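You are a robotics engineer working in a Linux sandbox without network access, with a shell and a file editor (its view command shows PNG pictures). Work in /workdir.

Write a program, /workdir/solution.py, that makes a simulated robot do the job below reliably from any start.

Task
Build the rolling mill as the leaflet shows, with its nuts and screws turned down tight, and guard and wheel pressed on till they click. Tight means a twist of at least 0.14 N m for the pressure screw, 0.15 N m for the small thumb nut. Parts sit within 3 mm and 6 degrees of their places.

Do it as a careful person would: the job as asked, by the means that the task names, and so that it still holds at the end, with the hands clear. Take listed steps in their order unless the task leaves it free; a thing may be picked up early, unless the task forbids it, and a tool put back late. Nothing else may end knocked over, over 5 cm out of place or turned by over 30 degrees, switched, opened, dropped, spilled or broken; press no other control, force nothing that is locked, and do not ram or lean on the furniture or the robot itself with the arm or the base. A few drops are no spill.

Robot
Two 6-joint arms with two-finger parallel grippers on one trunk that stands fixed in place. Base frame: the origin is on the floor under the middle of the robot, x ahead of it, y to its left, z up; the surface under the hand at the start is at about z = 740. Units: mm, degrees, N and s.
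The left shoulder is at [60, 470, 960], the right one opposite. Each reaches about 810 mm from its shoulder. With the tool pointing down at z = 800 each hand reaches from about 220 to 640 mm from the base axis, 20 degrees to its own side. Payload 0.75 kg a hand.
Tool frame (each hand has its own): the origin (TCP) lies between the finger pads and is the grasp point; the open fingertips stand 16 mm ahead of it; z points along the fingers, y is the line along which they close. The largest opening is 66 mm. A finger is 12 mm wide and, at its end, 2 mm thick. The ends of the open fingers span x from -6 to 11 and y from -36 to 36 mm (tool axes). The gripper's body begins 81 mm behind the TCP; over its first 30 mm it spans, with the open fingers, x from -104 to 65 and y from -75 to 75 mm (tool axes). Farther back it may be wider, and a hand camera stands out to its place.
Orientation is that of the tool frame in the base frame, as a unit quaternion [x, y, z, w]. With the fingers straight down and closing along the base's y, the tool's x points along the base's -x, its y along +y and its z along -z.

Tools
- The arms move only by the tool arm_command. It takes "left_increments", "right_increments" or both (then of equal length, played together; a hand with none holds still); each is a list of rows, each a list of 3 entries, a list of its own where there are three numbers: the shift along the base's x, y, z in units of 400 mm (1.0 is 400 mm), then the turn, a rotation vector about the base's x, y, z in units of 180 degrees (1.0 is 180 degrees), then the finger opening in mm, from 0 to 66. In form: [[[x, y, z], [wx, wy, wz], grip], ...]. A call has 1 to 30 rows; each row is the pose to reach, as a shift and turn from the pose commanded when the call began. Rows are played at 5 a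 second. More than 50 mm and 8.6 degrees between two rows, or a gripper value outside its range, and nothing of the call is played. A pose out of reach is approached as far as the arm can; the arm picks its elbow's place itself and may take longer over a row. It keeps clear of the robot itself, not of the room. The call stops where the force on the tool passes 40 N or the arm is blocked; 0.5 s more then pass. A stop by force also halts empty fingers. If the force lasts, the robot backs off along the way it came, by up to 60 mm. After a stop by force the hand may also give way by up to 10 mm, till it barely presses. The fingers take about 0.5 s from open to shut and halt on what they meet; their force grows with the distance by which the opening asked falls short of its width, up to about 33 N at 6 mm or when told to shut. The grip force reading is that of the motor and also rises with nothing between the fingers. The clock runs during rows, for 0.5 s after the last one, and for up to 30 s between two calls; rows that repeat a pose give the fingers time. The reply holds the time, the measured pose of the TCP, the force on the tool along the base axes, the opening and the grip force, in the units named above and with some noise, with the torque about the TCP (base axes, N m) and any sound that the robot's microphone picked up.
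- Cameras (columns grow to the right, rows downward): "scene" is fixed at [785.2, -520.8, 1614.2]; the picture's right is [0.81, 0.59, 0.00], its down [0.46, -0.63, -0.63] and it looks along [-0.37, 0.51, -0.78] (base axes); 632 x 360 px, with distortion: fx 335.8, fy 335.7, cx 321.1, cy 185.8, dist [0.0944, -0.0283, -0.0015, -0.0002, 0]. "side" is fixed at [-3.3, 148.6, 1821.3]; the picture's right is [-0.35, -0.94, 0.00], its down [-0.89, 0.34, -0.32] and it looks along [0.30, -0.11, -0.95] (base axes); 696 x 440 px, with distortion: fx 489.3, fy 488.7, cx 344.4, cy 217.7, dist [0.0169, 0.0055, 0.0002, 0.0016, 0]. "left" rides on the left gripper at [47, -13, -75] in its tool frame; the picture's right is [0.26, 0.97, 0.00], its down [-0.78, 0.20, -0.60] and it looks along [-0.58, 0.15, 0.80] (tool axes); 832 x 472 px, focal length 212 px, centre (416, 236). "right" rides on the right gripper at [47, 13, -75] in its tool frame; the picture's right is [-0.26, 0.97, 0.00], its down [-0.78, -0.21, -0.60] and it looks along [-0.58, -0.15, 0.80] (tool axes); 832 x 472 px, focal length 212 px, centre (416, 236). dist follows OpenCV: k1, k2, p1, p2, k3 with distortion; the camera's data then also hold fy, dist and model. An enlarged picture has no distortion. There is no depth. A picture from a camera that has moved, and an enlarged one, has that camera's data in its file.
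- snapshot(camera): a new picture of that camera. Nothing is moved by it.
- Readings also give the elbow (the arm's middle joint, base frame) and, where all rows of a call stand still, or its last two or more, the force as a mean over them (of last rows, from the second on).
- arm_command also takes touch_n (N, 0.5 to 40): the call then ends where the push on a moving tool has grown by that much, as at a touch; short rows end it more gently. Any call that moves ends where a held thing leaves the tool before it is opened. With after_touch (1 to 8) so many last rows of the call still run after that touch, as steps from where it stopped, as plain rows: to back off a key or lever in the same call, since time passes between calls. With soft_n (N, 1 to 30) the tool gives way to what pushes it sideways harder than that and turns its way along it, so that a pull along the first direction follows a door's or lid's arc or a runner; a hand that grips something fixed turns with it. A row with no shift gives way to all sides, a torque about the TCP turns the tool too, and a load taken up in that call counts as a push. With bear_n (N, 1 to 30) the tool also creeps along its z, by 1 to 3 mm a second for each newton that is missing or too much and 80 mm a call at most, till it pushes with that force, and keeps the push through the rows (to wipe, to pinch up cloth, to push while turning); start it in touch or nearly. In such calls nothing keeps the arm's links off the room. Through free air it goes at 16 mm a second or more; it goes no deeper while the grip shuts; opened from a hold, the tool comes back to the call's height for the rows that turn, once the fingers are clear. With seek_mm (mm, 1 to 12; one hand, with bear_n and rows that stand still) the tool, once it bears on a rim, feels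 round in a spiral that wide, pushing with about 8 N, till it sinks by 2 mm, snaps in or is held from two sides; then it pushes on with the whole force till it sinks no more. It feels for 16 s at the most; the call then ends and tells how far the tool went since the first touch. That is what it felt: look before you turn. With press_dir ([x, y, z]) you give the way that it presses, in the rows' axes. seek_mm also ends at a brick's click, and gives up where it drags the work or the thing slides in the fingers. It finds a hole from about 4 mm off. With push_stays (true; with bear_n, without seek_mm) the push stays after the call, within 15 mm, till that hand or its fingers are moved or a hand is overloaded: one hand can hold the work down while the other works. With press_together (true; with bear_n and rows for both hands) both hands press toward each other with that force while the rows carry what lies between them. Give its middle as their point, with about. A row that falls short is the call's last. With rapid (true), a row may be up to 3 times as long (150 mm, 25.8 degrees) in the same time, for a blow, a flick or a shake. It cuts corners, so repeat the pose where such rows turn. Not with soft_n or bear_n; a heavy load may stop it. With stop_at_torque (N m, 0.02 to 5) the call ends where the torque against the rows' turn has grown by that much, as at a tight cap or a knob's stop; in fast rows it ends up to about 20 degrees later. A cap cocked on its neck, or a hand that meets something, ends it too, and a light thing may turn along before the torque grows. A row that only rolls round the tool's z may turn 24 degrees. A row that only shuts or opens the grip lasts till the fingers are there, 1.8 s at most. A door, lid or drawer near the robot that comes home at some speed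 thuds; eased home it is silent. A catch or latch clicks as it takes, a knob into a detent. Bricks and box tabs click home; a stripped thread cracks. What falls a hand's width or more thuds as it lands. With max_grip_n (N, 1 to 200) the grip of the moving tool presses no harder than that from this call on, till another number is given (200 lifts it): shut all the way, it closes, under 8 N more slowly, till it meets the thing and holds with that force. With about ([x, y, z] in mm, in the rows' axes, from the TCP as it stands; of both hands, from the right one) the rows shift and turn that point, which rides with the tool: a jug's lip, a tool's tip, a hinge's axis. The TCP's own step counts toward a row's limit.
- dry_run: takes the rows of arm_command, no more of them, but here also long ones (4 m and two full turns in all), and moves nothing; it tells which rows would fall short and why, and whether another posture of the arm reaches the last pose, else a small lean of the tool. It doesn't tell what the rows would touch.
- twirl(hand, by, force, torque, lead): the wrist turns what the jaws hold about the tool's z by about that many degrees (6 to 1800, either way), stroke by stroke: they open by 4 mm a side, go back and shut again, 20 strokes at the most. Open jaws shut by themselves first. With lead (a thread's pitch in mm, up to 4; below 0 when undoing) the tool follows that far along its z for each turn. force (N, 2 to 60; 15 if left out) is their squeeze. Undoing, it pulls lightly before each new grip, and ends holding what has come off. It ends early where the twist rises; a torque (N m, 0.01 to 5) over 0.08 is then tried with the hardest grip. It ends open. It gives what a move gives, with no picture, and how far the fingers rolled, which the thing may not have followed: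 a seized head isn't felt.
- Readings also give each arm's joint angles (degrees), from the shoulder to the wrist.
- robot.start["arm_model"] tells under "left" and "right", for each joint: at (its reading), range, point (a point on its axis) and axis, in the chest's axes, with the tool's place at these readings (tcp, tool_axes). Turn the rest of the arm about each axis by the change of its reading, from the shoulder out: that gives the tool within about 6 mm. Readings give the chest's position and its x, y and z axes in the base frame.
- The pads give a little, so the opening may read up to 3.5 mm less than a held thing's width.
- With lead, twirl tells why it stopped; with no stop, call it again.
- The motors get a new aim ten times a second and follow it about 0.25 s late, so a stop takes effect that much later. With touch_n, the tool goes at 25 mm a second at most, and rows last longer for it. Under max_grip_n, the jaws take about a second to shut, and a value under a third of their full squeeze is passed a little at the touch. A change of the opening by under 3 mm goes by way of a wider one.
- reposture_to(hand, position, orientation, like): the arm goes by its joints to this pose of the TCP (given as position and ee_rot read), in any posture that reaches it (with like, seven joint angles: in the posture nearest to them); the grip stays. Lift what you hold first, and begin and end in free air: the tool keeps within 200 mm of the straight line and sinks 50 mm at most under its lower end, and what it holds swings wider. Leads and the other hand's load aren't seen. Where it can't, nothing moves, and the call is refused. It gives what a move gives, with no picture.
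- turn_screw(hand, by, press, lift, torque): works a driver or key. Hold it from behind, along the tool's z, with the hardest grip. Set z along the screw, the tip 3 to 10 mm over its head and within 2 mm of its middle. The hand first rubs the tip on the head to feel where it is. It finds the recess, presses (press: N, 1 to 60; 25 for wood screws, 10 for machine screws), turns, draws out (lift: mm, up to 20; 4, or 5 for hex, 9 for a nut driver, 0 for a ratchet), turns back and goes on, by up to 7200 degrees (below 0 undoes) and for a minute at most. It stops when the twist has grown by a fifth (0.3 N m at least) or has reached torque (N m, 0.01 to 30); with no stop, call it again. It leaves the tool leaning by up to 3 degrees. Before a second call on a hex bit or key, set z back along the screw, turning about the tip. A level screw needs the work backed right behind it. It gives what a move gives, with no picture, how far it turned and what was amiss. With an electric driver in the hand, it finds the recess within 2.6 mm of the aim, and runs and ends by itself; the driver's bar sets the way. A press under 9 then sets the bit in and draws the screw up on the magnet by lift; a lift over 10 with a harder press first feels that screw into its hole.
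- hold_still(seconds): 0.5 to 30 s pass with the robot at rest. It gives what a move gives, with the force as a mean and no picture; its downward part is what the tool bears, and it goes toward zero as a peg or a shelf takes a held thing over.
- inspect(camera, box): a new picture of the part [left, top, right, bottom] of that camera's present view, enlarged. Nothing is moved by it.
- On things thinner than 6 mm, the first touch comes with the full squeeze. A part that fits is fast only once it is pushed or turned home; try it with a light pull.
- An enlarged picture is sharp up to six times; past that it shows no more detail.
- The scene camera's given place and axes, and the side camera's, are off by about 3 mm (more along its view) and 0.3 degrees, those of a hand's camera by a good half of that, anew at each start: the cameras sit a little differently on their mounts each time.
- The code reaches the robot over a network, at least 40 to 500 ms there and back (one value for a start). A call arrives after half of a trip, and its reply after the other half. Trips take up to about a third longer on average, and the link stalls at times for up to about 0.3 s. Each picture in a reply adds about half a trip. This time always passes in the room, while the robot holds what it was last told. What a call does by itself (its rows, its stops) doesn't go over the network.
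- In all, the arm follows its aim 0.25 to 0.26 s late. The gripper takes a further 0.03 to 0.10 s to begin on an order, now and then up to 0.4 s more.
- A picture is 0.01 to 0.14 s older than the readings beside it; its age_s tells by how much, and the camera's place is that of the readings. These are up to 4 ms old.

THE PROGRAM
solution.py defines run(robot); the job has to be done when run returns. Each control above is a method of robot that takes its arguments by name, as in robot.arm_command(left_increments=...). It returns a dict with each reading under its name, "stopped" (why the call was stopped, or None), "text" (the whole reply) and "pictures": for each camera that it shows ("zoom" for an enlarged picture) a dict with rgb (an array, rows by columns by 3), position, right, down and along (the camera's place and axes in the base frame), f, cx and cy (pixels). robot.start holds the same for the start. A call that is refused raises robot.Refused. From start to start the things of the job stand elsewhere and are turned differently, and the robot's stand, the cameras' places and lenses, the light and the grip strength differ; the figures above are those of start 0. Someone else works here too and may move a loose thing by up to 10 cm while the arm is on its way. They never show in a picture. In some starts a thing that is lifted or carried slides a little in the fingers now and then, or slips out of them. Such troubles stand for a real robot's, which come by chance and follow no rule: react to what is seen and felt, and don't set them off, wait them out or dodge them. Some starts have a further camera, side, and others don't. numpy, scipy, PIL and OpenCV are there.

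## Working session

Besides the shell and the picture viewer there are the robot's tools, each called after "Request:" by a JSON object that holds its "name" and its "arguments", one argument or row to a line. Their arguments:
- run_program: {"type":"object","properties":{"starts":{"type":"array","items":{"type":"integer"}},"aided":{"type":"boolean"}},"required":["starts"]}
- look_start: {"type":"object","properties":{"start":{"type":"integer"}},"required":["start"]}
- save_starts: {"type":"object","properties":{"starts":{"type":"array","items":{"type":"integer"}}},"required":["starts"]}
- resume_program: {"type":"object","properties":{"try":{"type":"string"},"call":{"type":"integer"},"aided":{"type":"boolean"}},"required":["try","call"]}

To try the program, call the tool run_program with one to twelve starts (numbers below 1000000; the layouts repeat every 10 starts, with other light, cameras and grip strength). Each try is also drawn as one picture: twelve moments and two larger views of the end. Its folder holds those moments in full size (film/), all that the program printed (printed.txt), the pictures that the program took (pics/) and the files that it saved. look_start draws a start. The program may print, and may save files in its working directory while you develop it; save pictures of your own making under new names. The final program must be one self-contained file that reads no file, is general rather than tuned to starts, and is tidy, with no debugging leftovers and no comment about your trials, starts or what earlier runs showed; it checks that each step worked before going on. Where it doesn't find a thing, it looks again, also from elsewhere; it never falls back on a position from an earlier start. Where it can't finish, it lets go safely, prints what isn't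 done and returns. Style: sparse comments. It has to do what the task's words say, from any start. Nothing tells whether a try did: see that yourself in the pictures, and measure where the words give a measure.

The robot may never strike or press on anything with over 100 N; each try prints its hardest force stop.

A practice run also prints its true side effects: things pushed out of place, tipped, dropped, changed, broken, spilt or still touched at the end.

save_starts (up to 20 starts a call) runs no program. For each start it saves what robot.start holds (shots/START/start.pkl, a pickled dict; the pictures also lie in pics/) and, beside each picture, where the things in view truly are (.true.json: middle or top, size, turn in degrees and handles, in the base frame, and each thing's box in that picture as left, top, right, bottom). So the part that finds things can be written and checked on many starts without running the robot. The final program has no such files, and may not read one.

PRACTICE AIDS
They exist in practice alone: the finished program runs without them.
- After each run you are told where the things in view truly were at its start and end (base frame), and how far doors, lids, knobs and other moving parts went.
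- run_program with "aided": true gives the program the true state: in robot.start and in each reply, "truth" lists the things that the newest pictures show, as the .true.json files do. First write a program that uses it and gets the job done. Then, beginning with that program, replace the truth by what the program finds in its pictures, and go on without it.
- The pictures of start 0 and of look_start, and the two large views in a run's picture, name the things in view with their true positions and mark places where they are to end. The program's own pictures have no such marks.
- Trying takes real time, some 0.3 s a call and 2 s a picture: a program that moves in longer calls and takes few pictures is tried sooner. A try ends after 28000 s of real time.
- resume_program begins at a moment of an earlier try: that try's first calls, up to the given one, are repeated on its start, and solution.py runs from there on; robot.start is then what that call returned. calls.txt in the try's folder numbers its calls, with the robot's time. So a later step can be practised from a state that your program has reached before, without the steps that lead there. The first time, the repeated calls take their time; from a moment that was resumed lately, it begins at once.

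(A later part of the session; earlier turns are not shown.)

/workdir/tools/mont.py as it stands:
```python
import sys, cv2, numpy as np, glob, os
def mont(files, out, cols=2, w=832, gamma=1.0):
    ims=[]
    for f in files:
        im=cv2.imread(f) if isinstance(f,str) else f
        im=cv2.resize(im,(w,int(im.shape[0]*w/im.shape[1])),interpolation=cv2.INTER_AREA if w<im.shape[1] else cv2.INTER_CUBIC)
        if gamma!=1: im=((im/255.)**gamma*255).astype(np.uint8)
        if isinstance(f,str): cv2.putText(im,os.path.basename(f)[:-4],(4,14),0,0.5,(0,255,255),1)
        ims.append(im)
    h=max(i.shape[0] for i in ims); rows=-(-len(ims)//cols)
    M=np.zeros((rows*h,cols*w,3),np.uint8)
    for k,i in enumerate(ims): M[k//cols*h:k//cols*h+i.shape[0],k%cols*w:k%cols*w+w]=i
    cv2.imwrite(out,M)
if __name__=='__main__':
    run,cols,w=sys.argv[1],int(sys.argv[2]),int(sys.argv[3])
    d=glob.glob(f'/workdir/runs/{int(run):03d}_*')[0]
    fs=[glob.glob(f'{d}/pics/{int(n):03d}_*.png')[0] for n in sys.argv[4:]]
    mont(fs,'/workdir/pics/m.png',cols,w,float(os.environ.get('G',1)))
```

```bash
cd /workdir; cat src/14_kinds.py; grep -n -i "wheel" src/12_models.py; cat mains/m7.py
```

```text
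# ---------------------------------------------------------------- kinds of parts

class Kind:
    """rests: (attitude, the yaw within which it looks different); twins: turns that change nothing.

    tips: a tilt about x at which it can be let go on the table, and the tilt that it then settles at.
    """

    def __init__(self, name, count, shape, colour, rests, twins, pinches, balance=None, steady=4, tips=()):
        self.name, self.count, self.shape, self.colour, self.tips = name, count, shape, colour, tips
        self.rests, self.steady, self.twins, self.pinches = rests, steady, np.array(twins), pinches
        self.balance = shape.centre if balance is None else np.array(balance)
        self.heavy = 'roller' in name
        self.clearest = 0.65 if self.heavy or name == 'wheel' else 0.85

    def attitudes(self, leaning=False):
        if leaning:
            leans = [turn(axis, 24) for axis in (X, Y, -X, -Y)]
            return np.concatenate([turn(Z, np.arange(0, 360, 15)) @ lean @ rest
                                   for rest, yaw in self.rests for lean in leans[:max(yaw // 90, 1)]])
        return np.concatenate([turn(Z, np.arange(0, yaw, 12)) @ rest for rest, yaw in self.rests])

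    def grasps(self):
        """Tool poses in the part's axes, their widths, how poor a hold each gives, and if it hides the part's foot."""
        pad, found = grid(5.5, (0, 0), (-9, 15.5), 1.8), []
        for axis, width, centres in self.pinches:
            across = np.roll(axis, 1)
            start = np.eye(4)
            start[:3, :3] = np.c_[np.cross(axis, across), axis, across]
            skin = [pad + (0, side * (width / 2 - 0.7), 0) for side in SIGNS]
            for centre, slant in itertools.product(centres, range(0, 360, 10)):
                poses = shift(centre) @ turn(axis, slant) @ start @ shift(np.outer(np.arange(-62, 4, 2.0), Z))
                touch = np.logical_and(*(self.shape.distance(apply(poses, side)) < 0 for side in skin))
                for k in touch.any(1).argmax() + np.array([2, 3, 4, 6, 9]):
                    if k >= len(poses) or touch[k].sum() < 10:
                        continue
                    lever = norm(np.cross(apply(poses[k], pad[touch[k]].mean(0)) - self.balance, axis))
                    shallow = max(pad[touch[k], 2].min() - 7, 0)
                    cost = 30 / touch[k].sum() + lever * self.shape.radius / 1200 + (shallow / 3) ** 2
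                    found += [(tool, width, cost, self.hides_foot(tool)) for tool in poses[k] @ HALF_TURNS @ shift(-PAD)
                              if self.shape.distance(apply(tool, hand_points(width + 3))).min() > 0.3]
        return [np.array(column) for column in zip(*found)]

    def settled(self, T):
        """The pose that a part ends in when it is let go at T."""
        if not self.tips or abs(angle(T[:3, 2], Z) - self.tips[0]) > 3:
            return T
        attitude = placed(T @ turn(X, self.tips[1] - self.tips[0]), 0)
        return resting(self.shape, attitude, apply(T, self.shape.centre), apply(T, self.shape.corners)[:, 2].min())

    def same_pose(self, A, B, mm=4):
        return (alike(A @ self.twins, B) & (norm(apply(A, self.shape.centre) - apply(B, self.shape.centre)) < mm)).any()

    def hides_foot(self, tool):
        if self not in TALL:
            return self is YOKE and angle(apply(tool, EYES).mean(0) - self.balance, Z) < 18
        foot = self.shape.points[self.shape.points[:, 2] < 1]
        return np.any([self.shape.hides(foot, eye) for eye in apply(tool, EYES)], 0).mean() > 0.85


def about(point, T):
    return shift(point) @ T @ shift(-np.array(point))


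UPRIGHT, UPENDED, ON_SIDE, ON_END = np.eye(4), turn(X, 180), turn(Y, 90), turn(X, 90)
HALF_TURNS = turn(Z, [0, 180])
SPINS = np.arange(0, 360, 15)

HALF = Kind('half bearing', 4, bearing_shape(16, [16]), 'copper',
            [(UPRIGHT, 180), (UPENDED, 180), (ON_SIDE, 360), (ON_END, 360)], HALF_TURNS,
            [(X, 25, [(0, 0, 4.5), (0, 13, 8)]), (Y, 42, [(0, 0, 8)]), (Z, 16, [(0, 13, 8)])])
DOUBLE = Kind('double bearing', 2, bearing_shape(33.2, [0, 33.2]), 'brass',
              [(UPRIGHT, 180), (ON_SIDE, 180), (ON_END, 180)],
              [*HALF_TURNS, *about((0, 0, 16.6), UPENDED @ HALF_TURNS)],
              [(X, 25, [(0, 0, 16.6), (0, 13, 24), (0, -13, 24)]), (Y, 42, [(0, 0, 16.6)]),
               (Z, 33.2, [(0, 13, 16.6)])])
LONG, SHORT = (Kind(name + ' roller', 1, shape, 'grey', [(UPRIGHT, 360)], turn(X, SPINS),
                    [(Y, 32, [(-7, 0, 0)])], (-7, 0, 0))
               for name, shape in (('long', roller_shape(73, stub=True)), ('short', roller_shape(60))))
FEED = Kind('feed table', 2, feed_shape(), 'grey',
            [(UPRIGHT, 180), (UPENDED, 180), (turn(X, 59.1), 360), (turn(Y, 74.9), 360)], HALF_TURNS,
            [(X, 43.8, [(0, y, 60.5) for y in (0, 18, 34)]), (X, 13.9, [(0, 0, 35)]), (Y, 13.9, [(0, 0, 35)])],
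            (0, 0, 50), steady=3, tips=(95, 59.1))
GUARD = Kind('guard', 1, guard_shape(), 'brass',
             [(UPRIGHT, 360), (ON_SIDE, 360), (turn(Y, -90), 360), (ON_END, 360), (turn(X, -90), 360)], [UPRIGHT],
             [(Y, 49, [(0, 0, z) for z in (90, 75, 50)]), (X, 20.4, [(0, y, z) for y in (22, -22) for z in (92, 70)])])
YOKE = Kind('yoke', 2, yoke_shape(), 'grey', [(UPRIGHT, 180), (ON_END, 360), (turn(X, 175), 180), (ON_SIDE, 360)],
            HALF_TURNS, [(X, 20, [(0, y, 7) for y in (0, 18, 34)]), (Z, 14, [(0, y, 7) for y in (22, 36)])], steady=2)
NUT = Kind('nut', 4, nut_shape(), 'brass', [(UPRIGHT, 1), (UPENDED, 1), (ON_END, 360), (turn(X, 52), 360)],
           turn(Z, SPINS), [(Y, 22.3, [(0, 0, 10), (0, 0, 6.5)])], (0, 0, 9), steady=3, tips=(105, 90))
SCREW = Kind('pressure screw', 2, screw_shape(), 'grey', [(UPRIGHT, 1), (UPENDED, 1), (turn(X, 76.8), 360)],
             turn(Z, SPINS), [(Y, 29.4, [(0, 0, 53.6), (0, 0, 49)])], (0, 0, 45), steady=3, tips=(110, 76.8))
WHEEL = Kind('wheel', 1, wheel_shape(), 'red', [(UPRIGHT, 360), (ON_SIDE, 1), (turn(Y, -90), 1)],
             turn(X, SPINS), [(X, 12.2, [(0, 0, 30)])], (0, 0, 0), steady=0)
TALL, SNAPPING = (FEED, GUARD, SCREW), (GUARD, WHEEL)
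# Turns after which a part looks nearly, but not quite, the same, and which of its axes they reverse.
LOOKALIKES = {HALF: (about((0, 0, 8), UPENDED), 2), YOKE: (about((0, 0, 7), UPENDED), 2),
              NUT: (about((0, 0, 10), UPENDED), 2), GUARD: (HALF_TURNS[1], 0), WHEEL: (HALF_TURNS[1], 0)}
KINDS = LONG, SHORT, FEED, GUARD, WHEEL, YOKE, SCREW, DOUBLE, HALF, NUT
3:    """x runs along the rollers toward the wheel; the origin is on the table between the cheeks."""
95:def wheel_shape():
115:def wheel_board_shape():
180:BOARDS = roller_board_shape(), wheel_board_shape()


def run(robot):
    f=Fitter(Counting(robot)); sc=f.scene
    def go():
        f.persist(f.get_bearings); log('missing',[k.name for k in sc.missing()],[(p.kind.name[:5],p.middle.round().tolist(),round(float(p.quality),2),round(float(min(p.lead,999)))) for p in sc.parts])
        save_state(f,'surveyed')
        try: f.persist(f.bring_frame_near)
        except Trouble as t: log('FAILED haul',t)
        save_state(f,'hauled'); fails=0; left=list(SEATS)
        while left:
            seat=left[0]; i=SEATS.index(seat)
            try: f.persist(f.fit,seat); log('DONE',i,seat.kind.name,max(a.reply['clock'] for a in sc.arms))
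            except Trouble as t:
                log('FAILED',i,seat.kind.name,t); print('FAILED',i,t); fails+=1; save_state(f,f'failed{i}')
                if fails>1 or i<6 or i==19: break
                f.recover(None); sc.sounds.clear()
            left[:1]=f.popped()
        f.leave(); print('END',len(f.fitted),fails)
    guarded(go)
```

```bash
cd /workdir; cat src/30_arm.py
```

```text
# ---------------------------------------------------------------- arms

UPPER, FORE, HAND = np.hypot(60, 300), 300.0, 200.0
CRANK = np.degrees(np.arctan2(60, 300))
LOWEST = np.array([-100, -60, 18, -160, 8, -173])
HIGHEST = np.array([110, 69.5, 160, 160, 125, 173])
OPEN, SPIN = 66, 165
# The robot's own platform lies behind this x and under this z; these points of a hand must keep out of it.
PLATFORM = 205, 843
HULL = np.concatenate([grid((-7, 11), 36, (16, 16), 99), grid(37, 57, (-50, -50), 120),
                       grid((-102, 38), 13, (-97, -97), 70), grid(20, 63, (-80, -80), 130),
                       grid(28, 28, (-200, -140), 99)])


def stiction(q):
    """How far a soft joint's command must lie ahead of it before it moves."""
    return np.array([0.13, 0.85 + 0.47 * np.sin(np.radians(q[1] + CRANK)), 0.44, 0.12, 0.23, 0.17])


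def sag(q):
    return np.array([0, 0.9 + 0.9 * np.sin(np.radians(q[1] + CRANK)), 0.35, 0, 0, 0])


def lead(q, slack):
    return slack * stiction(q) - sag(q)


def send(moves, rest=0, **options):
    """Plays the commands of one arm or of both together; False if they are cut short."""
    robot, count = next(iter(moves)).robot, max(map(len, moves.values())) + rest
    for chunk in np.array_split(np.arange(count), -(-count // 21)):
        rows = {arm.name + '_increments': arm.rows(np.take(aims, chunk, 0, mode='clip')) for arm, aims in moves.items()}
        try:
            reply = robot.arm_command(**rows, **options)
        except robot.Refused:
            for arm in moves:
                arm.halted()
            raise
        for arm in moves:
            arm.read(reply)
            trace(arm, 'play', len(chunk))  # DEV
            arm.adrift |= 'out of reach' in reply['text']
            if reply['stopped']:
                arm.halted()
        if reply['stopped'] or 'out of reach' in reply['text']:
            return False
    return True


class Arm:
    """Joint vectors are as read; poses are true ones, with the joints' offsets taken in."""

    # How far out to its side the hand may go: a wall may stand just past the table's end.
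    sideways = 620

    def __init__(self, robot, name, sounds):
        self.robot, self.name, self.sounds = robot, name, sounds
        self.sign = 1 if name == 'right' else -1
        self.shoulder = np.array([60, -470 * self.sign, 960.0])
        self.errors, self.adrift = np.zeros(12), False
        self.read(robot.start)
        self.given_mount = inv(self.fk(self.q)) @ camera_pose(robot.start['pictures'][name])
        self.grip, self.table_hue = OPEN, None
        self.bound_for, self.mishaps = self.pose, []
        self.slack, self.trim = np.zeros(6), np.zeros(6)
        self.want, self.aim = self.q, self.q - (0, 0.45, 0.18, 0, 0.07, 0)

    def fk(self, q):
        q = np.moveaxis(np.asarray(q), -1, 0)
        s = self.sign
        return (shift(self.shoulder) @ turn(Z, s * q[0]) @ turn(Y, q[1]) @ shift(60, 0, 300)
                @ turn(Y, q[2]) @ shift(0, 0, FORE) @ turn(Z, s * q[3]) @ turn(Y, q[4])
                @ turn(Z, s * q[5]) @ shift(0, 0, HAND))

    def wrist(self, T):
        return T[..., :3, 3] - HAND * T[..., :3, 2] - self.shoulder

    def ik(self, T):
        x, y, z = np.moveaxis(self.wrist(T), -1, 0)
        d = np.sqrt(x * x + y * y + z * z)
        bearing, lean = np.degrees([np.arctan2(y, x), np.arctan2(np.hypot(x, y), z)])
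        upper, fore = (lean + s * np.degrees(np.arccos(np.clip((a * a + d * d - b * b) / (2 * a * d), -1, 1)))
                       for s, a, b in ((-1, UPPER, FORE), (1, FORE, UPPER)))
        M = turn(Y, -fore) @ turn(Z, -bearing) @ T
        roll, bend, spin = np.degrees([np.arctan2(M[..., 1, 2], M[..., 0, 2]),
                                       np.arccos(np.clip(M[..., 2, 2], -1, 1)),
                                       np.arctan2(M[..., 2, 1], -M[..., 2, 0])])
        s = self.sign
        return np.stack([s * bearing, upper - CRANK, fore - upper + CRANK, s * roll, bend, s * spin], -1)

    def joints(self, T, like=0):
        """Of angles that are whole turns apart, those nearest to like."""
        return (self.ik(T) - self.errors[:6] - like + 180) % 360 - 180 + like

    def strain(self, T, reserve=4, heavy=False):
        """What a pose costs: rising toward a stretched arm, infinite without that reserve in each joint.

        Far out, the shoulder cannot lift a heavy load. Poses like those of recent mishaps cost more.
        """
        stretch = np.maximum(norm(self.wrist(T), axis=-1) - 555, 0)
        overload = heavy * np.maximum(norm(self.wrist(T)[..., :2], axis=-1) - 490, 0)
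        near = stretch < 44 - 1.5 * reserve
        cost, T = np.full(near.shape, np.inf), T[near]
        q, (x, y, z) = self.joints(T), T[:, :3, 3].T
        awkward = (np.maximum(35 - q[:, 4], 0) / 15) ** 2 + (q[:, 3] / 90) ** 2 + (q[:, 5] / 150) ** 4
        able = ((q > LOWEST + reserve) & (q < HIGHEST - reserve)).all(1)
        tight = able & ((x < 420) & (z < 920) | (abs(y) > 420))
        hull = apply(self.fk(q[tight]), HULL)
        inward = self.sideways - abs(hull[..., 1]).max(1, initial=0)
        clear = (hull[..., ::2] - PLATFORM).max(2).min(1, initial=np.inf)
        able[tight] = (clear > 5 + 1.5 * reserve) & (inward > 0)
        awkward[tight] += (np.maximum(70 - inward, 0) / 30) ** 2 + (np.maximum(30 - clear, 0) / 12) ** 2
        for mishap in self.mishaps:
            awkward += (1 + 2 * alike(T, mishap)) * (norm((T - mishap)[:, :2, 3], axis=1) < 50)
        cost[near] = np.where(able, awkward, np.inf)
        return cost + (stretch / 22) ** 2 + (overload / 15) ** 2

    def true_poses(self, q, errors=None):
        """The tool's pose and the camera's."""
        errors = self.errors if errors is None else errors
        tool = self.fk(q + errors[:6])
        return tool, tool @ nudged(self.given_mount, errors[6:])

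    @property
    def pose(self):
        return self.fk(self.q + self.errors[:6])

    @property
    def camera(self):
        return self.true_poses(self.q)[1]

    @property
    def goal(self):
        return self.fk(self.want + self.errors[:6])

    def read(self, reply):
        T = shift(reply[self.name + '_position'])
        T[:3, :3] = Rotation.from_quat(reply[self.name + '_ee_rot']).as_matrix()
        self.q, self.gap = self.ik(T), reply[self.name + '_finger_gap']
        self.force, self.torque = np.array([reply[self.name + '_ft_force'], reply[self.name + '_torque']])
        self.reply = self.hear(reply)

    def hear(self, reply):
        """A catch snaps or clicks as it takes, and pops as it lets go."""
        self.sounds += re.findall(r'\b(snap|click|pop)', ' '.join(re.findall('heard:.*', reply['text'])))
        [log('SOUND', reply.get('clock'), line[:200]) for line in re.findall('heard:.*', reply['text'])]  # DEV
        return reply

    @property
    def clicked(self):
        return self.sounds[-1:] in (['snap'], ['click'])

    def holds(self, width):
        return -5 < self.gap - width < 2.5

    def aims(self, path, degrees=8.2):
        """The commands for some joint vectors: each joint is led by its stiction the way that it moves."""
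        aims = [self.aim]
        for q in path:
            self.slack = np.clip(self.slack + (q - self.want) / 0.12, -1, 1)
            self.want = np.array(q)
            aim = np.clip(self.want + self.trim + lead(q, self.slack), LOWEST, HIGHEST)
            step = step_between(self.fk(aims[-1]), self.fk(aim))
            count = int(max(norm(step[:3]) / degrees, norm(step[3:]) / 47)) + 1
            aims += list(np.linspace(aims[-1], aim, count + 1)[1:])
        return aims[1:]

    def rows(self, aims):
        steps = step_between(self.fk(self.aim), self.fk(aims))
        self.aim = aims[-1]
        return [[(s[3:] / 400).tolist(), (s[:3] / 180).tolist(), float(self.grip)] for s in steps]

    def halted(self):
        """After a stop, the robot's command is the pose that it reads."""
        self.aim, self.want, self.trim, self.adrift = self.q, self.q, np.zeros(6), True
        self.slack = np.clip(sag(self.q) / stiction(self.q), -1, 1)

    def play(self, path, rest=0, **options):
        return send({self: self.aims(path)}, rest, **options)

    def settle(self):
        """In free air: after a move was cut short, or with the arm well off its goal, its command is set anew."""
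        miss = step_between(self.goal, self.pose)
        if self.adrift or norm(miss[:3]) > 3 or norm(miss[3:]) > 12 or abs(self.q - self.want).max() > 1.2:
            self.adrift = False
            self.aim = np.clip(self.want + lead(self.want, self.slack), LOWEST, HIGHEST)
            T = self.fk(self.aim)
            try:
                self.read(self.robot.reposture_to(
                    hand=self.name, position=T[:3, 3].tolist(), like=list(self.reply[self.name + '_joint angles']),
                    orientation=Rotation.from_matrix(T[:3, :3]).as_quat().tolist()))
            except self.robot.Refused as refusal:
                raise Trouble(f'the {self.name} arm cannot go there: {refusal}') from None
            log('  settle', miss, step_between(self.goal, self.pose), self.reply['clock'])  # DEV

    def slopes(self, pivot):
        """How the pose, about a point of the tool, changes with each joint."""
        return step_between(self.pose, self.fk(self.q + self.errors[:6] + np.eye(6) * 0.1), pivot).T * 10

    def straight(self, q, T, pace=20.0):
        """Joint vectors that go on from q, in a straight line, to T."""
        start = self.fk(q + self.errors[:6])
        step = step_between(start, T)
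        return self.joints(blend(start, T, int(max(norm(step[:3]) / 6, norm(step[3:]) / pace)) + 1), q)

    def line(self, T, pace=20.0, rest=0, **options):
        return self.play(self.straight(self.want, T, pace), rest, **options)

    def sweep(self, start, end):
        """Joint vectors from one to another, setting off and arriving softly."""
        path = np.linspace(start, end, 41)
        steps = step_between(self.fk(path[:-1]), self.fk(path[1:]))
        rows = np.maximum(norm(steps[:, :3], axis=1) / 7.2, norm(steps[:, 3:], axis=1) / 38)
        rows = np.r_[0, np.cumsum(rows)]
        speeds = np.minimum(0.35 + 0.35 * np.arange(int(rows[-1]) + 3), 1)
        at = np.cumsum(np.minimum(speeds, speeds[::-1]))
        return np.transpose([np.interp(at / at[-1] * rows[-1], rows, q) for q in path.T])

    def raised(self, T, z):
        """T lifted to z, and drawn in as far as the reach and the room to the side demand."""
        outside = max(abs(apply(T, HULL)[:, 1]).max() - self.sideways - 5, 0)
        T = shift(0, self.sign * outside, max(z - T[2, 3], 0)) @ T
        wrist = self.wrist(T)
        room = np.sqrt(max(max(585, min(norm(wrist), 590)) ** 2 - wrist[2] ** 2, 0))
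        return shift(*unit(wrist[:2]) * min(room - norm(wrist[:2]), 0), 0) @ T

    def steer(self, way, pivot):
        """Trims, in free air, for what the soft joints fall short by; sideways with the light wrist."""
        slopes, across = self.slopes(pivot)[3:], np.eye(3) - np.outer(way, way)
        short = self.want - self.q
        self.slack[:3] = np.where(abs(short) > 0.5, np.sign(short), self.slack)[:3]
        change = short * (0.35, 0.35, 0.35, 0, 0, 0.7)
        sideways = across @ slopes[:, 3:5]
        wanted = sideways.T @ slopes @ (short - change) + short[3:5]
        change[3:5] = 0.7 * np.linalg.solve(sideways.T @ sideways + np.eye(2), wanted)
        self.trim = self.trim + change

    def creep(self, T, way, pivot=PAD, stride=5.0, within=1.2):
        """Goes to T in short strides, steering before each; False where it is held up."""
        poses = blend(self.goal, T, int(norm(step_between(self.goal, T)[3:]) / stride) + 1)
        for k, pose in enumerate(poses, 1):
            for _ in range(5):
                self.steer(way, pivot)
                if not self.play([self.joints(pose, self.want)], rest=1):
                    return False
                miss = step_between(self.pose, self.goal, pivot)[3:]
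                log('    creep', step_between(self.goal, self.pose, pivot), self.force)  # DEV
                if miss @ way < 4 if k < len(poses) else miss @ way < 2.5 and norm(np.cross(miss, way)) < within:
                    break
            if miss @ way > 4:
                return False
        return True

    def home_in(self, pivot):
        """In free air: brings a tool that has drifted back onto its goal."""
        for attempt in range(4):
            miss = step_between(self.pose, self.goal, pivot)[3:]
            if norm(miss[:2]) < 2 and abs(miss[2]) < 2:
                break
            log('    home', miss)  # DEV
            short = (self.want - self.q)[:3]
            self.slack[:3] = np.sign(short) * (abs(short) > 0.12)
            if attempt:
                self.steer(Z, pivot)
            self.play([self.want], rest=1)

    def aside(self, offsets, pivot):
        """The bends of the wrist that shift a point of the tool by those offsets, as far as they can."""
        bends = np.zeros((len(offsets), 6))
        slopes = self.slopes(pivot)[3:, 3:5]
        bends[:, 3:5] = offsets @ slopes @ np.linalg.inv(slopes.T @ slopes + 0.3 * np.eye(2))
        return bends

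    def wiggle(self, way, pivot):
        """Centres a point of the tool on its line, circles it across way, wider and wider, and comes back."""
        miss = step_between(self.pose, self.goal, pivot)[3:]
        self.trim = self.trim + self.aside([0.7 * (miss - way * (miss @ way))], pivot)[0]
        across = unit(np.cross(way, self.goal[:3, 1] + self.goal[:3, 0] / 2))
        offsets = apply(turn(way, np.arange(15) * 60), across) * np.r_[np.linspace(1, 3, 14), 0][:, None]
        self.play(self.want + self.aside(offsets, pivot), rest=1)

    def press(self, way, reach):
        """Bears on, harder step by step, till something clicks or the jaws are forced apart."""
        gap = self.gap
        for _ in range(0, reach, 2):
            if self.clicked or self.gap > gap + 1 or not self.line(shift(2 * way) @ self.goal, 2.1, rest=1):
                break
            log('    press', step_between(self.goal, self.pose), self.force, self.gap)  # DEV
        return self.clicked

    def relax(self, push=(0, 0, 0)):
        """Takes the strain off the joints where they stand, but for a slight push."""
        self.want, self.slack, self.trim = self.q, np.zeros(6), np.zeros(6)
        self.play([self.joints(shift(push) @ self.pose, self.q)], rest=1)

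    def roll(self, spin, T, pivot, pace=24.0, **options):
        """Turns the last joint to that angle, clockwise from behind, with the pivot kept where T has it."""
        path = np.tile(self.joints(T), (int(abs(self.sign * spin - self.want[5]) / pace) + 1, 1))
        path[:, 5] = np.linspace(self.want[5], self.sign * spin, len(path) + 1)[1:]
        path += self.aside(apply(T, pivot) - apply(self.fk(path + self.errors[:6]), pivot), (0, 0, pivot[2]))
        self.want, self.slack = np.r_[path[0, :3], self.want[3:]], self.slack * (0, 0, 0, 1, 1, 1)
        return send({self: self.aims(path, 25.2)}, rapid=True, **options)

    def jaws(self, opening):
        self.grip = float(np.clip(opening, 0, OPEN))
        send({self: [self.aim]})

    def snapshot(self):
        return View(self.hear(self.robot.snapshot(camera=self.name))['pictures'][self.name], self)

    def zoom(self, pixels):
        """An enlarged picture of what the given pixels of the whole view span."""
        low, high = np.clip(pixels.min(0), 0, (832, 472)), np.clip(pixels.max(0), 0, (832, 472))
        size = np.array([832, 472]) * np.clip(((high - low) / (832, 472)).max(), 1 / 6, 0.9)
        corner = np.clip((low + high - size) / 2, 0, (832, 472) - size)
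        box = [int(v) for v in (*corner, *(corner + size))]
        return View(self.hear(self.robot.inspect(camera=self.name, box=box))['pictures']['zoom'], self)

    def pixels(self, points):
        local = apply(inv(self.camera), points)
        return np.array([416, 236]) + 212 * local[:, :2] / np.maximum(local[:, 2:], 5)

    def sees(self, points):
        tool, camera = self.true_poses(self.q)
        hidden = finger_shape(round(self.gap)).hides(apply(inv(tool), points), apply(inv(tool), camera[:3, 3]))
        return ~hidden & (abs(self.pixels(points) - (416, 236)) < (410, 230)).all(1)

    def close_up(self, shape, T, margin=4.0):
        corners = apply(T, shape.corners)
        pixels = self.pixels(corners)
        slack = margin * 212 / norm(corners.mean(0) - self.camera[:3, 3]) + 2
        return self.zoom(np.r_[pixels - slack, pixels + slack])

    def viewpoints(self, point, distance):
        """Tool poses that have the point in the open part of the camera's view."""
        attitudes = (turn(Z, np.arange(0, 360, 20))[:, None, None] @ turn(Y, [1, 12, 24, 36, 48])[:, None]
                     @ DOWN @ turn(Z, np.arange(0, 360, 30))).reshape(-1, 4, 4)
        return shift(point) @ attitudes @ shift(-self.given_mount[:3, 3] - distance * unit((-0.08, 0, 1)))
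```

```bash
cd /workdir; sed -n 60,135p src/12_models.py; cat tools/P; cat tools/T; ls runs | tail -20; cat tools/R
```

```text
    s.block((-10.2, -7.2), 21.6, (0, 98))
    s.block(10.2, 24.5, (98, 101))
    for a in SIGNS:
        s.block(10.2, (a * 21.6, a * 24.5), (0, 98))
    return s.finish(1.5)


def yoke_shape():
    s = Shape()
    s.block(10, 46, (0, 14))
    s.rod(Z, (14, 17.5), 9)
    s.ring((0, 0, 17.5), Z, 5.2)
    for y, z in itertools.product((-34, 34), (0, 14)):
        s.ring((0, y, z), Z, 3.6, count=16)
    s.ring((0, 0, 0), Z, 4.3, count=16)
    return s.finish(1.0)


def nut_shape():
    s = Shape()
    s.rod(Z, (4.8, 15), 11.22)
    s.rod(Z, (0, 4.8), 7.2)
    for z in (0, 15):
        s.ring((0, 0, z), Z, 3.5, count=16)
    return s.finish(0.6)


def screw_shape():
    s = Shape()
    s.rod(Z, (46.6, 60.6), 14.7)
    s.rod(Z, (0, 46.6), 3.75)
    s.ring((0, 0, 60.6), Z, 5.65)
    return s.finish(0.8)


def wheel_shape():
    s = Shape()
    s.rod(X, (-4, 4), 48)
    s.rod(X, (-10, 7.5), 12.1)
    for a in range(0, 360, 30):
        s.solids.append(np.concatenate([circle((x, 0, 0), X, radius, 2, (a, a + 30))
                                        for x in (-6, 6) for radius in (40, 46)]))
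    for x, radius in ((-6.1, 46), (6.1, 46), (-6.1, 39), (6.1, 39), (-10, 6.85), (7.5, 6.85)):
        s.ring((x, 0, 0), X, radius, count=48 if radius > 10 else 24)
    return s.finish(1.5)


def roller_board_shape():
    s = Shape()
    s.block(135, 111, (0, 8.6))
    for x, y in itertools.product((35, 97.6), (58, -34)):
        s.block((x - 14, x + 14), (y - 4.5, y + 4.5), (8.6, 35), edges=False)
    return s.finish(4)


def wheel_board_shape():
    s = Shape()
    s.block(144, 124.4, (0, 8.6))
    boxes = [(-29.6, y, 13.8, 13.8, 26.5) for y in (92.2, 14.1)] + [(90, -25.7, 20.7, 7.9, 16.5)]
    boxes += [(90.4, y, 40, 4, 29.5) for y in (-81.6, -101.7)]
    boxes += [(x, y, 3.8, 11.6, 16.3) for x in (-52.7, -16.8) for y in (-51.8, -103.7)]
    for x, y, dx, dy, top in boxes:
        s.block((x - dx, x + dx), (y - dy, y + dy), (8.6, top))
    for y in (100.2, 38.2):
        s.rod(Z, (8.6, 38), 10.9, (90.2, y, 0))
    for k in range(4):
        s.rod(Z, (8.6, 15), 2.6, (-119.7, 90.3 - 58 * k, 0))
    return s.finish(4)


# The middle of the pads, and the places round a hand's camera, in the tool's axes.
PAD = np.array([4.0, 0, 0])
EYES = np.array([(x, y, -75) for x in (37, 57) for y in (13, -13)])
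# Sections through the +y finger of shut jaws: z, from x, to x, from y, to y.
FINGER = ((16, -3, 10.5, 0, 2.5), (0, -7, 12, 0, 8), (-40, -23, 21, 2, 27),
          (-55, -29, 28, 4, 29), (-78, -21, 21, 4, 29))
#!/bin/bash
# P RUN START from to : lines of a log
sed -n "$3,$4p" /workdir/runs/$(printf %03d $1)_start$2/log.txt | grep -v "^ *rec\|^note${G:+\\|$G}" | sed 's/np.float64//g; s/array//g; s/  */ /g; s/\[ /[/g; s/ \]/]/g' | awk '/^ *\[o/ {printf "%s",$0; next} {print substr($0,1,'${W:-150}')}'
#!/bin/bash
# T RUN START : troubles only, with line numbers
grep -n "^TROUBLE\|^STOP\|^FAILED\|^UNSEAT\|^DONE\|^EXC\|^SHORT\|^lost\|^haul\|^SOUND" /workdir/runs/$(printf %03d $1)_start$2/log.txt | sed 's/; the commanded pose is now the measured one//; s/stopped in //; s/(\(left\|right\) hand)//; s/np.float64//g; s/array//g' | grep -v "torque grew" | awk -F'[: ]' '{ if ($2=="DONE") printf "<%s:%s@%d> ",$1,$3,$NF; else print substr($0,1,'${W:-130}') }'; echo
040_start41
040_start49
040_start50
040_start53
041_start54
041_start55
041_start56
041_start57
042_start51
042_start58
042_start59
042_start60
043_start62
043_start63
043_start67
043_start69
044_start61
044_start64
044_start65
044_start66
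#!/bin/bash
# R STATEPATH 'python statements using f, sc' : builds a resume program
cat > /workdir/mains/r.py <<EOT


def run(robot):
    f=load_state(Counting(robot),'/workdir/runs/$1.pkl'); sc=f.scene
    def go():
$(echo "$2" | sed 's/^/        /')
    guarded(go)
EOT
cd /workdir; python3 build.py mains/r.py; python3 -c "
import pickle; print('resume call',pickle.load(open('/workdir/runs/$1.pkl','rb'))['ncalls'])"
```

```bash
cd /workdir; for d in runs/04[0-4]_start*; do echo "== $d"; grep -n "^pick .* wheel\|engage wheel\|within wheel\|snapped\|DONE 19\|FAILED 19" $d/log.txt 2>/dev/null | cut -c1-170 | awk 'NR<=7'; done 2>&1 | head -150
```

```text
== runs/040_start41
795: snapped True [ 0.07 -0.03 -0.73 -0.37 1.89 -1.5 ] [-7.4 6. 8.6]
1243:pick right wheel [ 566.01 -310.81 794.31] cost 0.01 2.62 1.01 tilt 17.71 open 24.20 12.20 askew 0 lead 64.77
1256: engage wheel (0, 0) depth 6 early 0.00
1262: within wheel in 8.38 short 6.62 < 11.40 aside 1.66 [-0.55 -6.68 -1.31] [-8.3 -6. 1.5] False
1266: within wheel in 8.19 short 6.81 < 11.40 aside 1.98 [-0.61 -6.86 -1.7 ] [-8.3 -6. 1.5] False
1269: snapped True [-0.3 0.12 0.47 1.46 0.55 -0.19] [-22.7 -17.7 4.6]
1270:DONE 19 wheel 2236.10
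== runs/040_start49
== runs/040_start50
1146: snapped True [-0.02 -0.2 -0.04 1.19 0.19 1.44] [ 2.2 -2.2 9.9]
1623:pick right wheel [ 576.57 -300.76 798.27] cost 0.00 2.88 1.02 tilt 14.65 open 24.20 12.20 askew 0 lead 90.31
1638: engage wheel (0, 0) depth 6 early 0.00
1644: within wheel in 3.93 short 11.07 < 11.40 aside 1.17 [-11.03 1.47 0.16] [-6.7 -9.2 4.8] False
1648: within wheel in 2.94 short 12.06 < 11.40 aside 2.07 [-12.04 1.22 -1.8 ] [-6.7 -9.2 4.8] False
1655: engage wheel (0, 0) depth 6 early 0.00
1663: within wheel in 2.97 short 12.03 < 11.40 aside 3.00 [-12.07 -0.49 -2.81] [-2.6 -1.2 0.9] False
== runs/040_start53
933: snapped True [ 0.41 0.02 -0.08 1.42 0.84 -0.02] [-6.6 -5.5 8.6]
1402:pick right wheel [ 616.26 -358.13 796.44] cost 1.34 2.96 0.62 tilt 21.70 open 24.20 12.20 askew 0 lead 88.12
1414: engage wheel (0, 0) depth 6 early 0.00
1422: within wheel in 11.01 short 3.99 < 11.40 aside 0.81 [-0.34 3.99 0.71] [ 0. -3.9 -9.1] False
1426: within wheel in 10.78 short 4.22 < 11.40 aside 0.97 [-0.65 4.17 -0.95] [ 0. -3.9 -9.1] False
1430: snapped True [ 0.13 -0.19 0.31 -0.21 -3.29 2.43] [ 6. 24.1 -7.8]
1431:DONE 19 wheel 2328.80
== runs/041_start54
777: snapped True [-0.26 0.2 -0.11 -0.38 -0.29 -1.05] [-14.7 12.1 6.5]
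1381:pick right wheel [ 574.25 -401.08 795.98] cost 0.00 2.55 0.26 tilt 21.24 open 24.20 12.20 askew 0 lead 116.18
1403:pick right wheel [ 575.84 -401.84 795.95] cost 1.81 2.61 0.26 tilt 5.01 open 24.20 12.20 askew 0 lead 62.14
1416: engage wheel (0, 0) depth 6 early 0.00
1421: within wheel in 6.97 short 8.03 < 11.40 aside 0.33 [-4.3 -6.79 -0.23] [-12. -6.1 1.8] False
1425: within wheel in 6.84 short 8.16 < 11.40 aside 0.44 [-4.31 -6.94 -0.3 ] [-12. -6.1 1.8] False
1427: snapped True [ 0.01 -0.09 0.35 1.07 0.32 -0.53] [-15.7 -8.5 4. ]
== runs/041_start55
708: snapped True [ 0.09 0.2 -0.19 0.55 -1.35 3.2 ] [-2. -6.5 11.3]
1244:pick right wheel [ 515.94 -356.6 795.01] cost 1.13 2.79 2.28 tilt 21.76 open 24.20 12.20 askew 0 lead 108.27
1258: engage wheel (0, 0) depth 6 early 0.00
1266: within wheel in 7.25 short 7.75 < 11.40 aside 1.82 [-1.35 7.64 1.81] [ 2.3 4.3 -8.5] False
1279: engage wheel (0, 0) depth 6 early 0.00
1286: within wheel in 9.02 short 5.98 < 11.40 aside 0.88 [-0.8 5.93 0.86] [ 1.7 7.5 -8. ] False
1290: within wheel in 9.06 short 5.94 < 11.40 aside 1.17 [-1.24 5.83 -1.09] [ 1.7 7.5 -8. ] False
== runs/041_start56
736: snapped True [ 0.08 0.19 -0.1 -1.07 0.74 1.24] [-7.1 -6.6 5.3]
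1200:pick right wheel [ 568.36 -400.87 794.49] cost 2.25 2.96 0.76 tilt 32.48 open 24.20 12.20 askew 0 lead 96.44
1212: engage wheel (0, 0) depth 6 early 0.00
1220: within wheel in 4.14 short 10.86 < 11.40 aside 1.66 [-3.81 10.31 -0. ] [ 5.3 16.1 -9.8] False
1233: engage wheel (0, 0) depth 6 early 0.00
1242: within wheel in 5.55 short 9.45 < 11.40 aside 1.54 [-2.8 9.06 1.35] [ 2.4 10.1 -10.4] False
1255: engage wheel (1.2, 0) depth 6 early 0.00
== runs/041_start57
672: snapped True [-0.41 0.03 0.6 0.32 -1.47 0.03] [-5.7 5.8 12.2]
1266:pick right wheel [ 520.36 -254.07 799.38] cost 0.00 2.51 1.37 tilt 1.18 open 24.20 12.20 askew 0 lead 90.82
1279: engage wheel (0, 0) depth 6 early 0.00
1286: within wheel in 6.94 short 8.06 < 11.40 aside 1.11 [ 1.11 -7.99 -1.06] [ -3.2 -10.1 2.3] False
1290: within wheel in 6.92 short 8.08 < 11.40 aside 1.60 [ 1.29 -7.99 -1.52] [ -3.2 -10.1 2.3] False
1294: snapped True [-0.42 0.41 -0.82 -0.24 1.29 -1.05] [ -3.5 -20.4 6.4]
1295:DONE 19 wheel 2562.70
== runs/042_start51
763: snapped True [ 0.01 0.1 -0.2 -0.9 0.64 0.22] [-4.3 4.4 8.7]
1278:pick right wheel [ 567.71 -310.97 794.31] cost 0.00 2.79 0.18 tilt 4.90 open 24.20 12.20 askew 0 lead 82.17
1291: engage wheel (0, 0) depth 9 early 0.00
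1301: within wheel in 7.86 short 7.14 < 10 aside 0.82 [-1.99 -6.86 -0.81] [-5.6 -4.8 1.5] False
1302: within wheel in 7.86 short 7.14 < 10 aside 0.82 [-1.99 -6.86 -0.81] [-5.6 -4.8 1.5] False
1305: snapped True [-0.46 -0.15 0.51 1.44 1.22 -0.54] [-21.1 -17. 3.6]
1306:DONE 19 wheel 2202.30
== runs/042_start58
802: snapped True [-0.59 -0.42 -0.07 0.91 -1.7 -2.9 ] [ 3.4 -2.2 12.3]
1285:pick right wheel [ 566.84 -300.68 796.15] cost 0.00 3.41 0.88 tilt 0.41 open 24.20 12.20 askew 0 lead 102.02
1298: engage wheel (0, 0) depth 9 early 0.00
1306: within wheel in 5.63 short 9.37 < 10 aside 0.96 [-0.38 -9.37 -0.92] [-2.1 -8.5 2.7] False
1307: within wheel in 5.63 short 9.37 < 10 aside 0.96 [-0.38 -9.37 -0.92] [-2.1 -8.5 2.7] False
1310: snapped True [-0.06 0.13 -0.55 0.14 0.73 -1.74] [ -5.2 -11.3 6.5]
1311:DONE 19 wheel 2456.80
== runs/042_start59
803: snapped True [ 0.08 0.08 -0.05 0.16 0.57 -0.49] [-8.6 8.2 6.6]
1410:pick right wheel [ 617.1 -258.65 794.85] cost 0.84 2.51 1.94 tilt 31.40 open 24.20 12.20 askew 0 lead 101.63
1423: engage wheel (0, 0) depth 9 early 0.00
1432: within wheel in 7.45 short 7.55 < 10 aside 1.03 [-4.19 6.36 -0.25] [ 5.9 22.8 -12.1] False
1433: within wheel in 7.45 short 7.55 < 10 aside 1.03 [-4.19 6.36 -0.25] [ 5.9 22.8 -12.1] False
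1440: snapped True [ 0.29 0.16 1.25 0.75 -3.42 2.05] [ 6.4 25.2 -12.3]
1441:DONE 19 wheel 2291.30
== runs/042_start60
1002: snapped True [-0.17 0.41 0.89 0.26 -1.83 -1.28] [-22.4 -19. 8.8]
1509:pick right wheel [ 574.44 -302.73 798.04] cost 1.02 2.60 3.77 tilt 34.50 open 24.20 12.20 askew 0 lead 91.37
1524: engage wheel (0, 0) depth 9 early 0.00
1531: within wheel in 6.27 short 8.73 < 10 aside 0.18 [-3.97 7.78 -0.14] [ 6.4 26.1 -8.9] False
1532: within wheel in 6.27 short 8.73 < 10 aside 0.18 [-3.97 7.78 -0.14] [ 6.4 26.1 -8.9] False
1537: snapped True [ 1.2 -0.22 1.24 -0.43 -2.51 2.19] [ 7.8 29.4 -8.3]
1538:DONE 19 wheel 2536.30
== runs/043_start62
884: snapped True [ 0.03 -0.18 -0.01 -0.05 0.22 -0.04] [-8.9 6.8 7.5]
1324:pick right wheel [ 566.51 -308.09 794.3 ] cost 0.00 2.88 2.41 tilt 0.33 open 24.20 12.20 askew 0 lead 86.94
1338: engage wheel (0, 0) depth 9 early 0.00
1345: within wheel in 3.82 short 11.18 < 10 aside 0.45 [ 0.57 -11.17 -0.48] [-4.9 -9.8 6. ] False
1346: within wheel in 3.82 short 11.18 < 13 aside 0.45 [ 0.57 -11.17 -0.48] [-4.9 -9.8 6. ] False
1349: within wheel in 8.87 short 6.13 < 10 aside 0.32 [ 0.19 -6.13 -0.31] [-2.1 -4.3 1.1] False
1352: snapped True [-0.25 -0.07 0.38 -0.29 2.92 -0.38] [ -5.4 -14.6 5.8]
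== runs/043_start63
870: snapped True [ 0.36 0.16 -0.32 0.52 1.81 -0.36] [-5.3 -5.8 8.4]
1293:pick right wheel [ 616.87 -356.98 796.26] cost 1.32 2.96 1.52 tilt 21.92 open 24.20 12.20 askew 0 lead 53.11
1305: engage wheel (0, 0) depth 9 early 0.00
1316: within wheel in 3.86 short 11.14 < 10 aside 1.64 [-1.99 11.09 0.09] [ 4.9 13.3 -10.3] False
1317: within wheel in 3.86 short 11.14 < 13 aside 1.64 [-1.99 11.09 0.09] [ 4.9 13.3 -10.3] False
1320: within wheel in 7.78 short 7.22 < 10 aside 1.42 [-1.63 7.17 0.2 ] [ 3.4 11.4 -6.5] False
1323: snapped True [ 0.73 -0.21 0.78 -0.49 -2.02 5.71] [ 5.7 26.5 -8.2]
== runs/043_start67
637: snapped True [-0.12 0.04 0.08 -0.77 1.45 1.69] [-1.3 0.2 9.9]
1301:pick right wheel [ 520.63 -253.92 797.51] cost 0.00 3.03 0.90 tilt 9.18 open 24.20 12.20 askew 0 lead 52.25
1314: engage wheel (0, 0) depth 9 early 0.00
1321: within wheel in 8.58 short 6.42 < 10 aside 0.22 [ 0.82 -6.36 0.17] [-3.1 -8.5 2.9] False
1322: within wheel in 8.58 short 6.42 < 10 aside 0.22 [ 0.82 -6.36 0.17] [-3.1 -8.5 2.9] False
1325: snapped True [-0.22 0.26 -0.58 0. 1.91 0.02] [ -7.2 -20.9 6.1]
1326:DONE 19 wheel 2147.00
== runs/043_start69
920: snapped True [-0.24 -0.52 -0.09 1.49 -0.82 1.28] [ 3.3 -2.8 11.1]
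1398:pick right wheel [ 616.06 -257.88 795.74] cost 0.83 2.51 1.96 tilt 31.50 open 24.20 12.20 askew 0 lead 99.70
1411: engage wheel (0, 0) depth 9 early 0.00
1419: within wheel in 4.25 short 10.75 < 10 aside 0.78 [-7.18 8. -0.71] [ 6.2 25.5 -11.9] False
1420: within wheel in 4.25 short 10.75 < 13 aside 0.78 [-7.18 8. -0.71] [ 6.2 25.5 -11.9] False
1423: within wheel in 4.20 short 10.80 < 10 aside 1.10 [-7.72 7.61 -0.51] [ 3.5 11.4 -9.6] False
1432: engage wheel (0, 0) depth 9 early 0.00
== runs/044_start61
725: snapped True [-0.75 0.02 0.23 0.43 -1.81 -0.45] [-4.1 2.5 7.8]
1195:pick right wheel [ 566.5 -311.07 794.16] cost 0.00 2.62 0.32 tilt 4.77 open 24.20 12.20 askew 0 lead 71.19
1209: engage wheel (0, 0) depth 9 early 0.00
1216: within wheel in 9.66 short 5.34 < 10 aside 1.03 [-1.18 -5.24 -0.86] [-0.4 -2.3 2.7] False
1217: within wheel in 9.66 short 5.34 < 10 aside 1.03 [-1.18 -5.24 -0.86] [-0.4 -2.3 2.7] False
1220: snapped True [-0.38 0.45 0.82 1.74 1.18 0.38] [-24.9 -19.2 4.1]
1221:DONE 19 wheel 2452.00
== runs/044_start64
854: snapped True [-0.03 0.22 -0.08 -0.63 -0.99 0.37] [ 6.8 -4.1 9.8]
1283:pick right wheel [ 571.32 -401.09 796.84] cost 0.00 2.55 0.20 tilt 21.09 open 24.20 12.20 askew 0 lead 95.91
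1296: engage wheel (0, 0) depth 9 early 0.00
1303: within wheel in 7.15 short 7.85 < 10 aside 0.22 [-3.48 -7.04 0.1 ] [-13.5 -5.7 3.2] False
1304: within wheel in 7.15 short 7.85 < 10 aside 0.22 [-3.48 -7.04 0.1 ] [-13.5 -5.7 3.2] False
1307: snapped True [-0.27 0.08 0.57 0.81 1.44 -0.04] [-20.8 -11.3 5.9]
1308:DONE 19 wheel 2268.70
== runs/044_start65
899: snapped True [ 0.34 -0.26 0.25 -0.25 2.43 -0.63] [ 0.3 1.4 10.5]
1341:pick right wheel [ 515.28 -357.14 795.18] cost 1.16 2.79 2.50 tilt 21.44 open 24.20 12.20 askew 0 lead 85.82
1357: engage wheel (0, 0) depth 9 early 0.00
1367: within wheel in 7.94 short 7.06 < 10 aside 1.25 [-1.82 6.9 0.73] [ 0. -2.4 -8.5] False
1368: within wheel in 7.94 short 7.06 < 10 aside 1.25 [-1.82 6.9 0.73] [ 0. -2.4 -8.5] False
1373: snapped True [ 0.33 -0.2 0.93 -0.91 -2.9 2.94] [ 7.7 27.9 -8. ]
1374:DONE 19 wheel 2064.10
== runs/044_start66
732: snapped True [ 0.38 -0.06 -0.58 1.7 1.52 -0.34] [-4.4 -6.3 7.2]
1343:pick right wheel [ 567.22 -401.76 792.81] cost 0.00 5.07 2.32 tilt 17.04 open 24.20 12.20 askew 0 lead 102.91
1355: engage wheel (0, 0) depth 9 early 0.00
1366: within wheel in 1.67 short 13.33 < 10 aside 0.50 [-3.31 12.92 0.39] [ 4.3 17.3 -7.9] False
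```

```bash
cd /workdir; ls runs/044_start66/*.pkl runs/043_start69/*.pkl; W=190 tools/P 44 66 1340 1480 | grep -v "creep" | head -90; cat tools/off.py | head -60
```

```text
runs/043_start69/end.pkl
runs/043_start69/hauled.pkl
runs/043_start69/surveyed.pkl
runs/043_start69/trace.pkl
runs/044_start66/end.pkl
runs/044_start66/failed19.pkl
runs/044_start66/hauled.pkl
runs/044_start66/surveyed.pkl
runs/044_start66/trace.pkl
 examine wheel 0.72 [0.72 0.98 0. 1.] [0.13 -4.17 -0.03 0.43 -0.08 -1.54]
 righted wheel 42.91 60.00
 [o212]pick right wheel [567.22 -401.76 792.81] cost 0.00 5.07 2.32 tilt 17.04 open 24.20 12.20 askew 0 lead 102.91
 gap 11.40 [-3. 0.6 3.9]
 righted wheel 71.46 60.00
 held wheel 0.70 0.82 [-1.33 0.13 0.77 -0.46 0.08 0.38] 11.40 [33.75 -0.03 48.63]
 [o213] frame 0.59 0.21 [0.35 -0.18 0.16 -1.76 1.44 1.37]
 [o214] [o215] engage wheel (0, 0) depth 9 early 0.00
 held wheel 0.77 0.89 [4.56 0.04 -3.07 -0.82 -4.17 1.04] 11.40 [32.86 -4.19 49.57]
 [o216] within wheel in 1.67 short 13.33 < 10 aside 0.50 [-3.31 12.92 0.39] [4.3 17.3 -7.9] False
 within wheel in 1.67 short 13.33 < 13 aside 0.50 [-3.31 12.92 0.39] [4.3 17.3 -7.9] False
 within wheel in 1.67 short 13.33 < 10 aside 0.50 [-3.31 12.92 0.39] [4.3 17.3 -7.9] False
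 held wheel 0.74 0.96 [-1.73 0.48 2.01 -4.15 2.02 2.46] 11.40 [28.76 -2.17 52.06]
 [o217] held wheel 0.72 0.95 [-0.55 -0.38 0.16 0.02 0.35 0.21] 11.40 [28.79 -1.82 52.28]
 [o218] frame 0.64 0.21 [0.36 -0.5 0.27 -1.53 1.41 0.93]
 [o219] [o220] engage wheel (0, 0) depth 9 early 0.00
 held wheel 0.77 1.00 [4.5 -0.09 -2.46 -0.66 -3.98 0.84] 11.70 [28.08 -5.79 53.02]
 [o221] within wheel in 2.38 short 12.62 < 10 aside 1.40 [-3.05 12.24 1.43] [5.9 19. -8.2] False
 within wheel in 2.38 short 12.62 < 13 aside 1.40 [-3.05 12.24 1.43] [5.9 19. -8.2] False
 held wheel 0.78 1.00 [1.92 -8.84 -1.13 -1.09 -1.56 0.51] 11.70 [26.99 -7.34 53.48]
 [o222] within wheel in 2.11 short 12.89 < 10 aside 2.51 [-3.83 12.34 2.37] [6.3 16.6 -7.7] False
 held wheel 0.73 1.00 [-3.78 -1.16 2.64 -5.73 3.1 3.36] 11.40 [21.32 -4.25 56.92]
 [o223]TROUBLE the wheel cannot be fitted as it is held
TROUBLE the wheel cannot be fitted as it is held
TROUBLE the wheel cannot be fitted as it is held
TROUBLE the wheel cannot be fitted as it is held
TROUBLE the wheel cannot be fitted as it is held
TROUBLE the wheel cannot be fitted as it is held
TROUBLE the wheel cannot be fitted as it is held
TROUBLE the wheel cannot be fitted as it is held
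FAILED 19 wheel the wheel cannot be fitted as it is held
SAVED failed19 clock 2300.20 call 1488
 held wheel 0.70 1.00 [-1.76 -7.32 -0.84 -0.87 1.21 0.49] 11.40 [20.44 -3.04 57.44]
set down wheel [-0.14 -0.23 0.05 0.88 0.09 -0.79] [4.8 0.4 7.3]
 examine wheel 0.68 [0.69 0.98 0. 1.] [-0.18 4.93 0.09 -2.65 -0.54 0.88]
 righted wheel 25.67 60.00
 [o225]SAVED end clock 2328.30 call 1502
"""offline access to a run's pictures with its calibration"""
import os,sys,pickle,glob,json,types
os.chdir('/workdir/tools')
from S import *
import S
from mont import mont
S.log=lambda *a:None
def rundirs(run): return sorted(glob.glob(f'/workdir/runs/{int(run):03d}_start*'),key=lambda d:int(d.split('start')[-1]))
def picture(f):
    p=json.load(open(f[:-4]+'.json')); p['rgb']=cv2.imread(f)[:,:,::-1].copy(); return p
def arms_of(d):
    c=pickle.load(open(d+'/cal.pkl','rb')); rb=types.SimpleNamespace(start=pickle.load(open('/workdir/shots/0/start.pkl','rb')))
    sc=Scene(rb)
    for a,e,m in zip(sc.arms,c['errors'],c['mount']): a.errors=e; a.given_mount=m; a.gap=66
    sc.frames=[c['frame']]
    if '/015_' in d:
        sc.sightings=[(s[0],0,*s[2:]) for s in c['sight']]; sc.adjust(); sc.adjust()
    return sc,c
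def overlay(view,things,gamma=.8,others=(),k=1):
    im=((view.rgb[:,:,::-1]/255.)**gamma*255).astype('u1').copy(); im=cv2.resize(im,None,fx=k,fy=k,interpolation=cv2.INTER_CUBIC)
    for sh,T in things:
        for x,y in (view.edges(sh,T,[o for o in others if o[1] is not T])[1]+.5)*k-.5: cv2.circle(im,(int(x*16),int(y*16)),13,(0,255,0),-1,cv2.LINE_AA,4)
    return im
def truth(n):
    o={}
    for f in glob.glob(f'/workdir/shots/{n%10}/pics/*.true.json'):
        j=json.load(open(f)); j=j['things'] if isinstance(j,dict) and 'things' in j else j
        for t in j: o[(t['name'],tuple(t['centre']))]=t
    return list(o.values())
def view_of(run,n,arm):
    return View(picture(glob.glob(f'{rundirs(run)[0]}/pics/{n:03d}_*.png')[0]),arm)
def tri(*obs):
    A=np.zeros((3,3)); b=np.zeros(3)
    for v,uv in obs:
        d=unit(v.ground(uv,0)-v.pose[:3,3]); M=np.eye(3)-np.outer(d,d); A+=M; b+=M@v.pose[:3,3]
    return np.linalg.solve(A,b)
def scene_of(n):
    sc,c=arms_of(rundirs(15)[n]); s=pickle.load(open(f'/workdir/tools/scene{n}.pkl','rb'))
    v=types.SimpleNamespace(pose=shift(400,0,1050))
    sc.parts=[Part(KINDS[k],T,q,v) for k,T,q in s['parts']]; sc.boards=[(BOARDS[k],T) for k,T in s['boards']]; sc.backdrop,sc.inland=s['backdrop'],s['inland']; sc.missing(); return sc
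def state_of(path):
    rb=types.SimpleNamespace(start=None); return load_state(rb,path)
def surveyed(n): return state_of(f'/workdir/runs/020_start{20+n}/surveyed.pkl')
def tmap(sc,but=(),marks=()):
    h=sc.terrain(but).maps[0]-TABLE; im=cv2.applyColorMap((np.clip(h/260,0,1)**.5*255).astype('u1'),cv2.COLORMAP_TURBO)
    im[(sc.inland.repeat(4,0).repeat(4,1)<=0)]//=2
    for p in marks: cv2.circle(im,(int(p[1]-CORNER[1]),int(p[0]-CORNER[0])),2,(255,255,255),-1)
    return im[::-1,::-1][100:,100:1500]
def find_pic(d,o):
    """the raw picture behind overlay o"""
    import re
    lines=open(d+'/log.txt').read(); n=len(re.findall(r'\[o\d+\]',lines)); fs=sorted(glob.glob(d+'/pics/*.png'),key=lambda f:int(os.path.basename(f).split('_')[0]))
    ref=cv2.imread(f'{d}/o{o:03d}.jpg',0)[::8,::8].astype('f4'); k=int(len(fs)*o/n); best=(-1,None)
    for f in sorted(fs,key=lambda f:abs(fs.index(f)-k)):
        im=cv2.imread(f,0)[::8,::8].astype('f4')
        if im.shape==ref.shape: best=max(best,(np.corrcoef(im.ravel(),ref.ravel())[0,1],f))
        if best[0]>.97: break
    return best[1]
```

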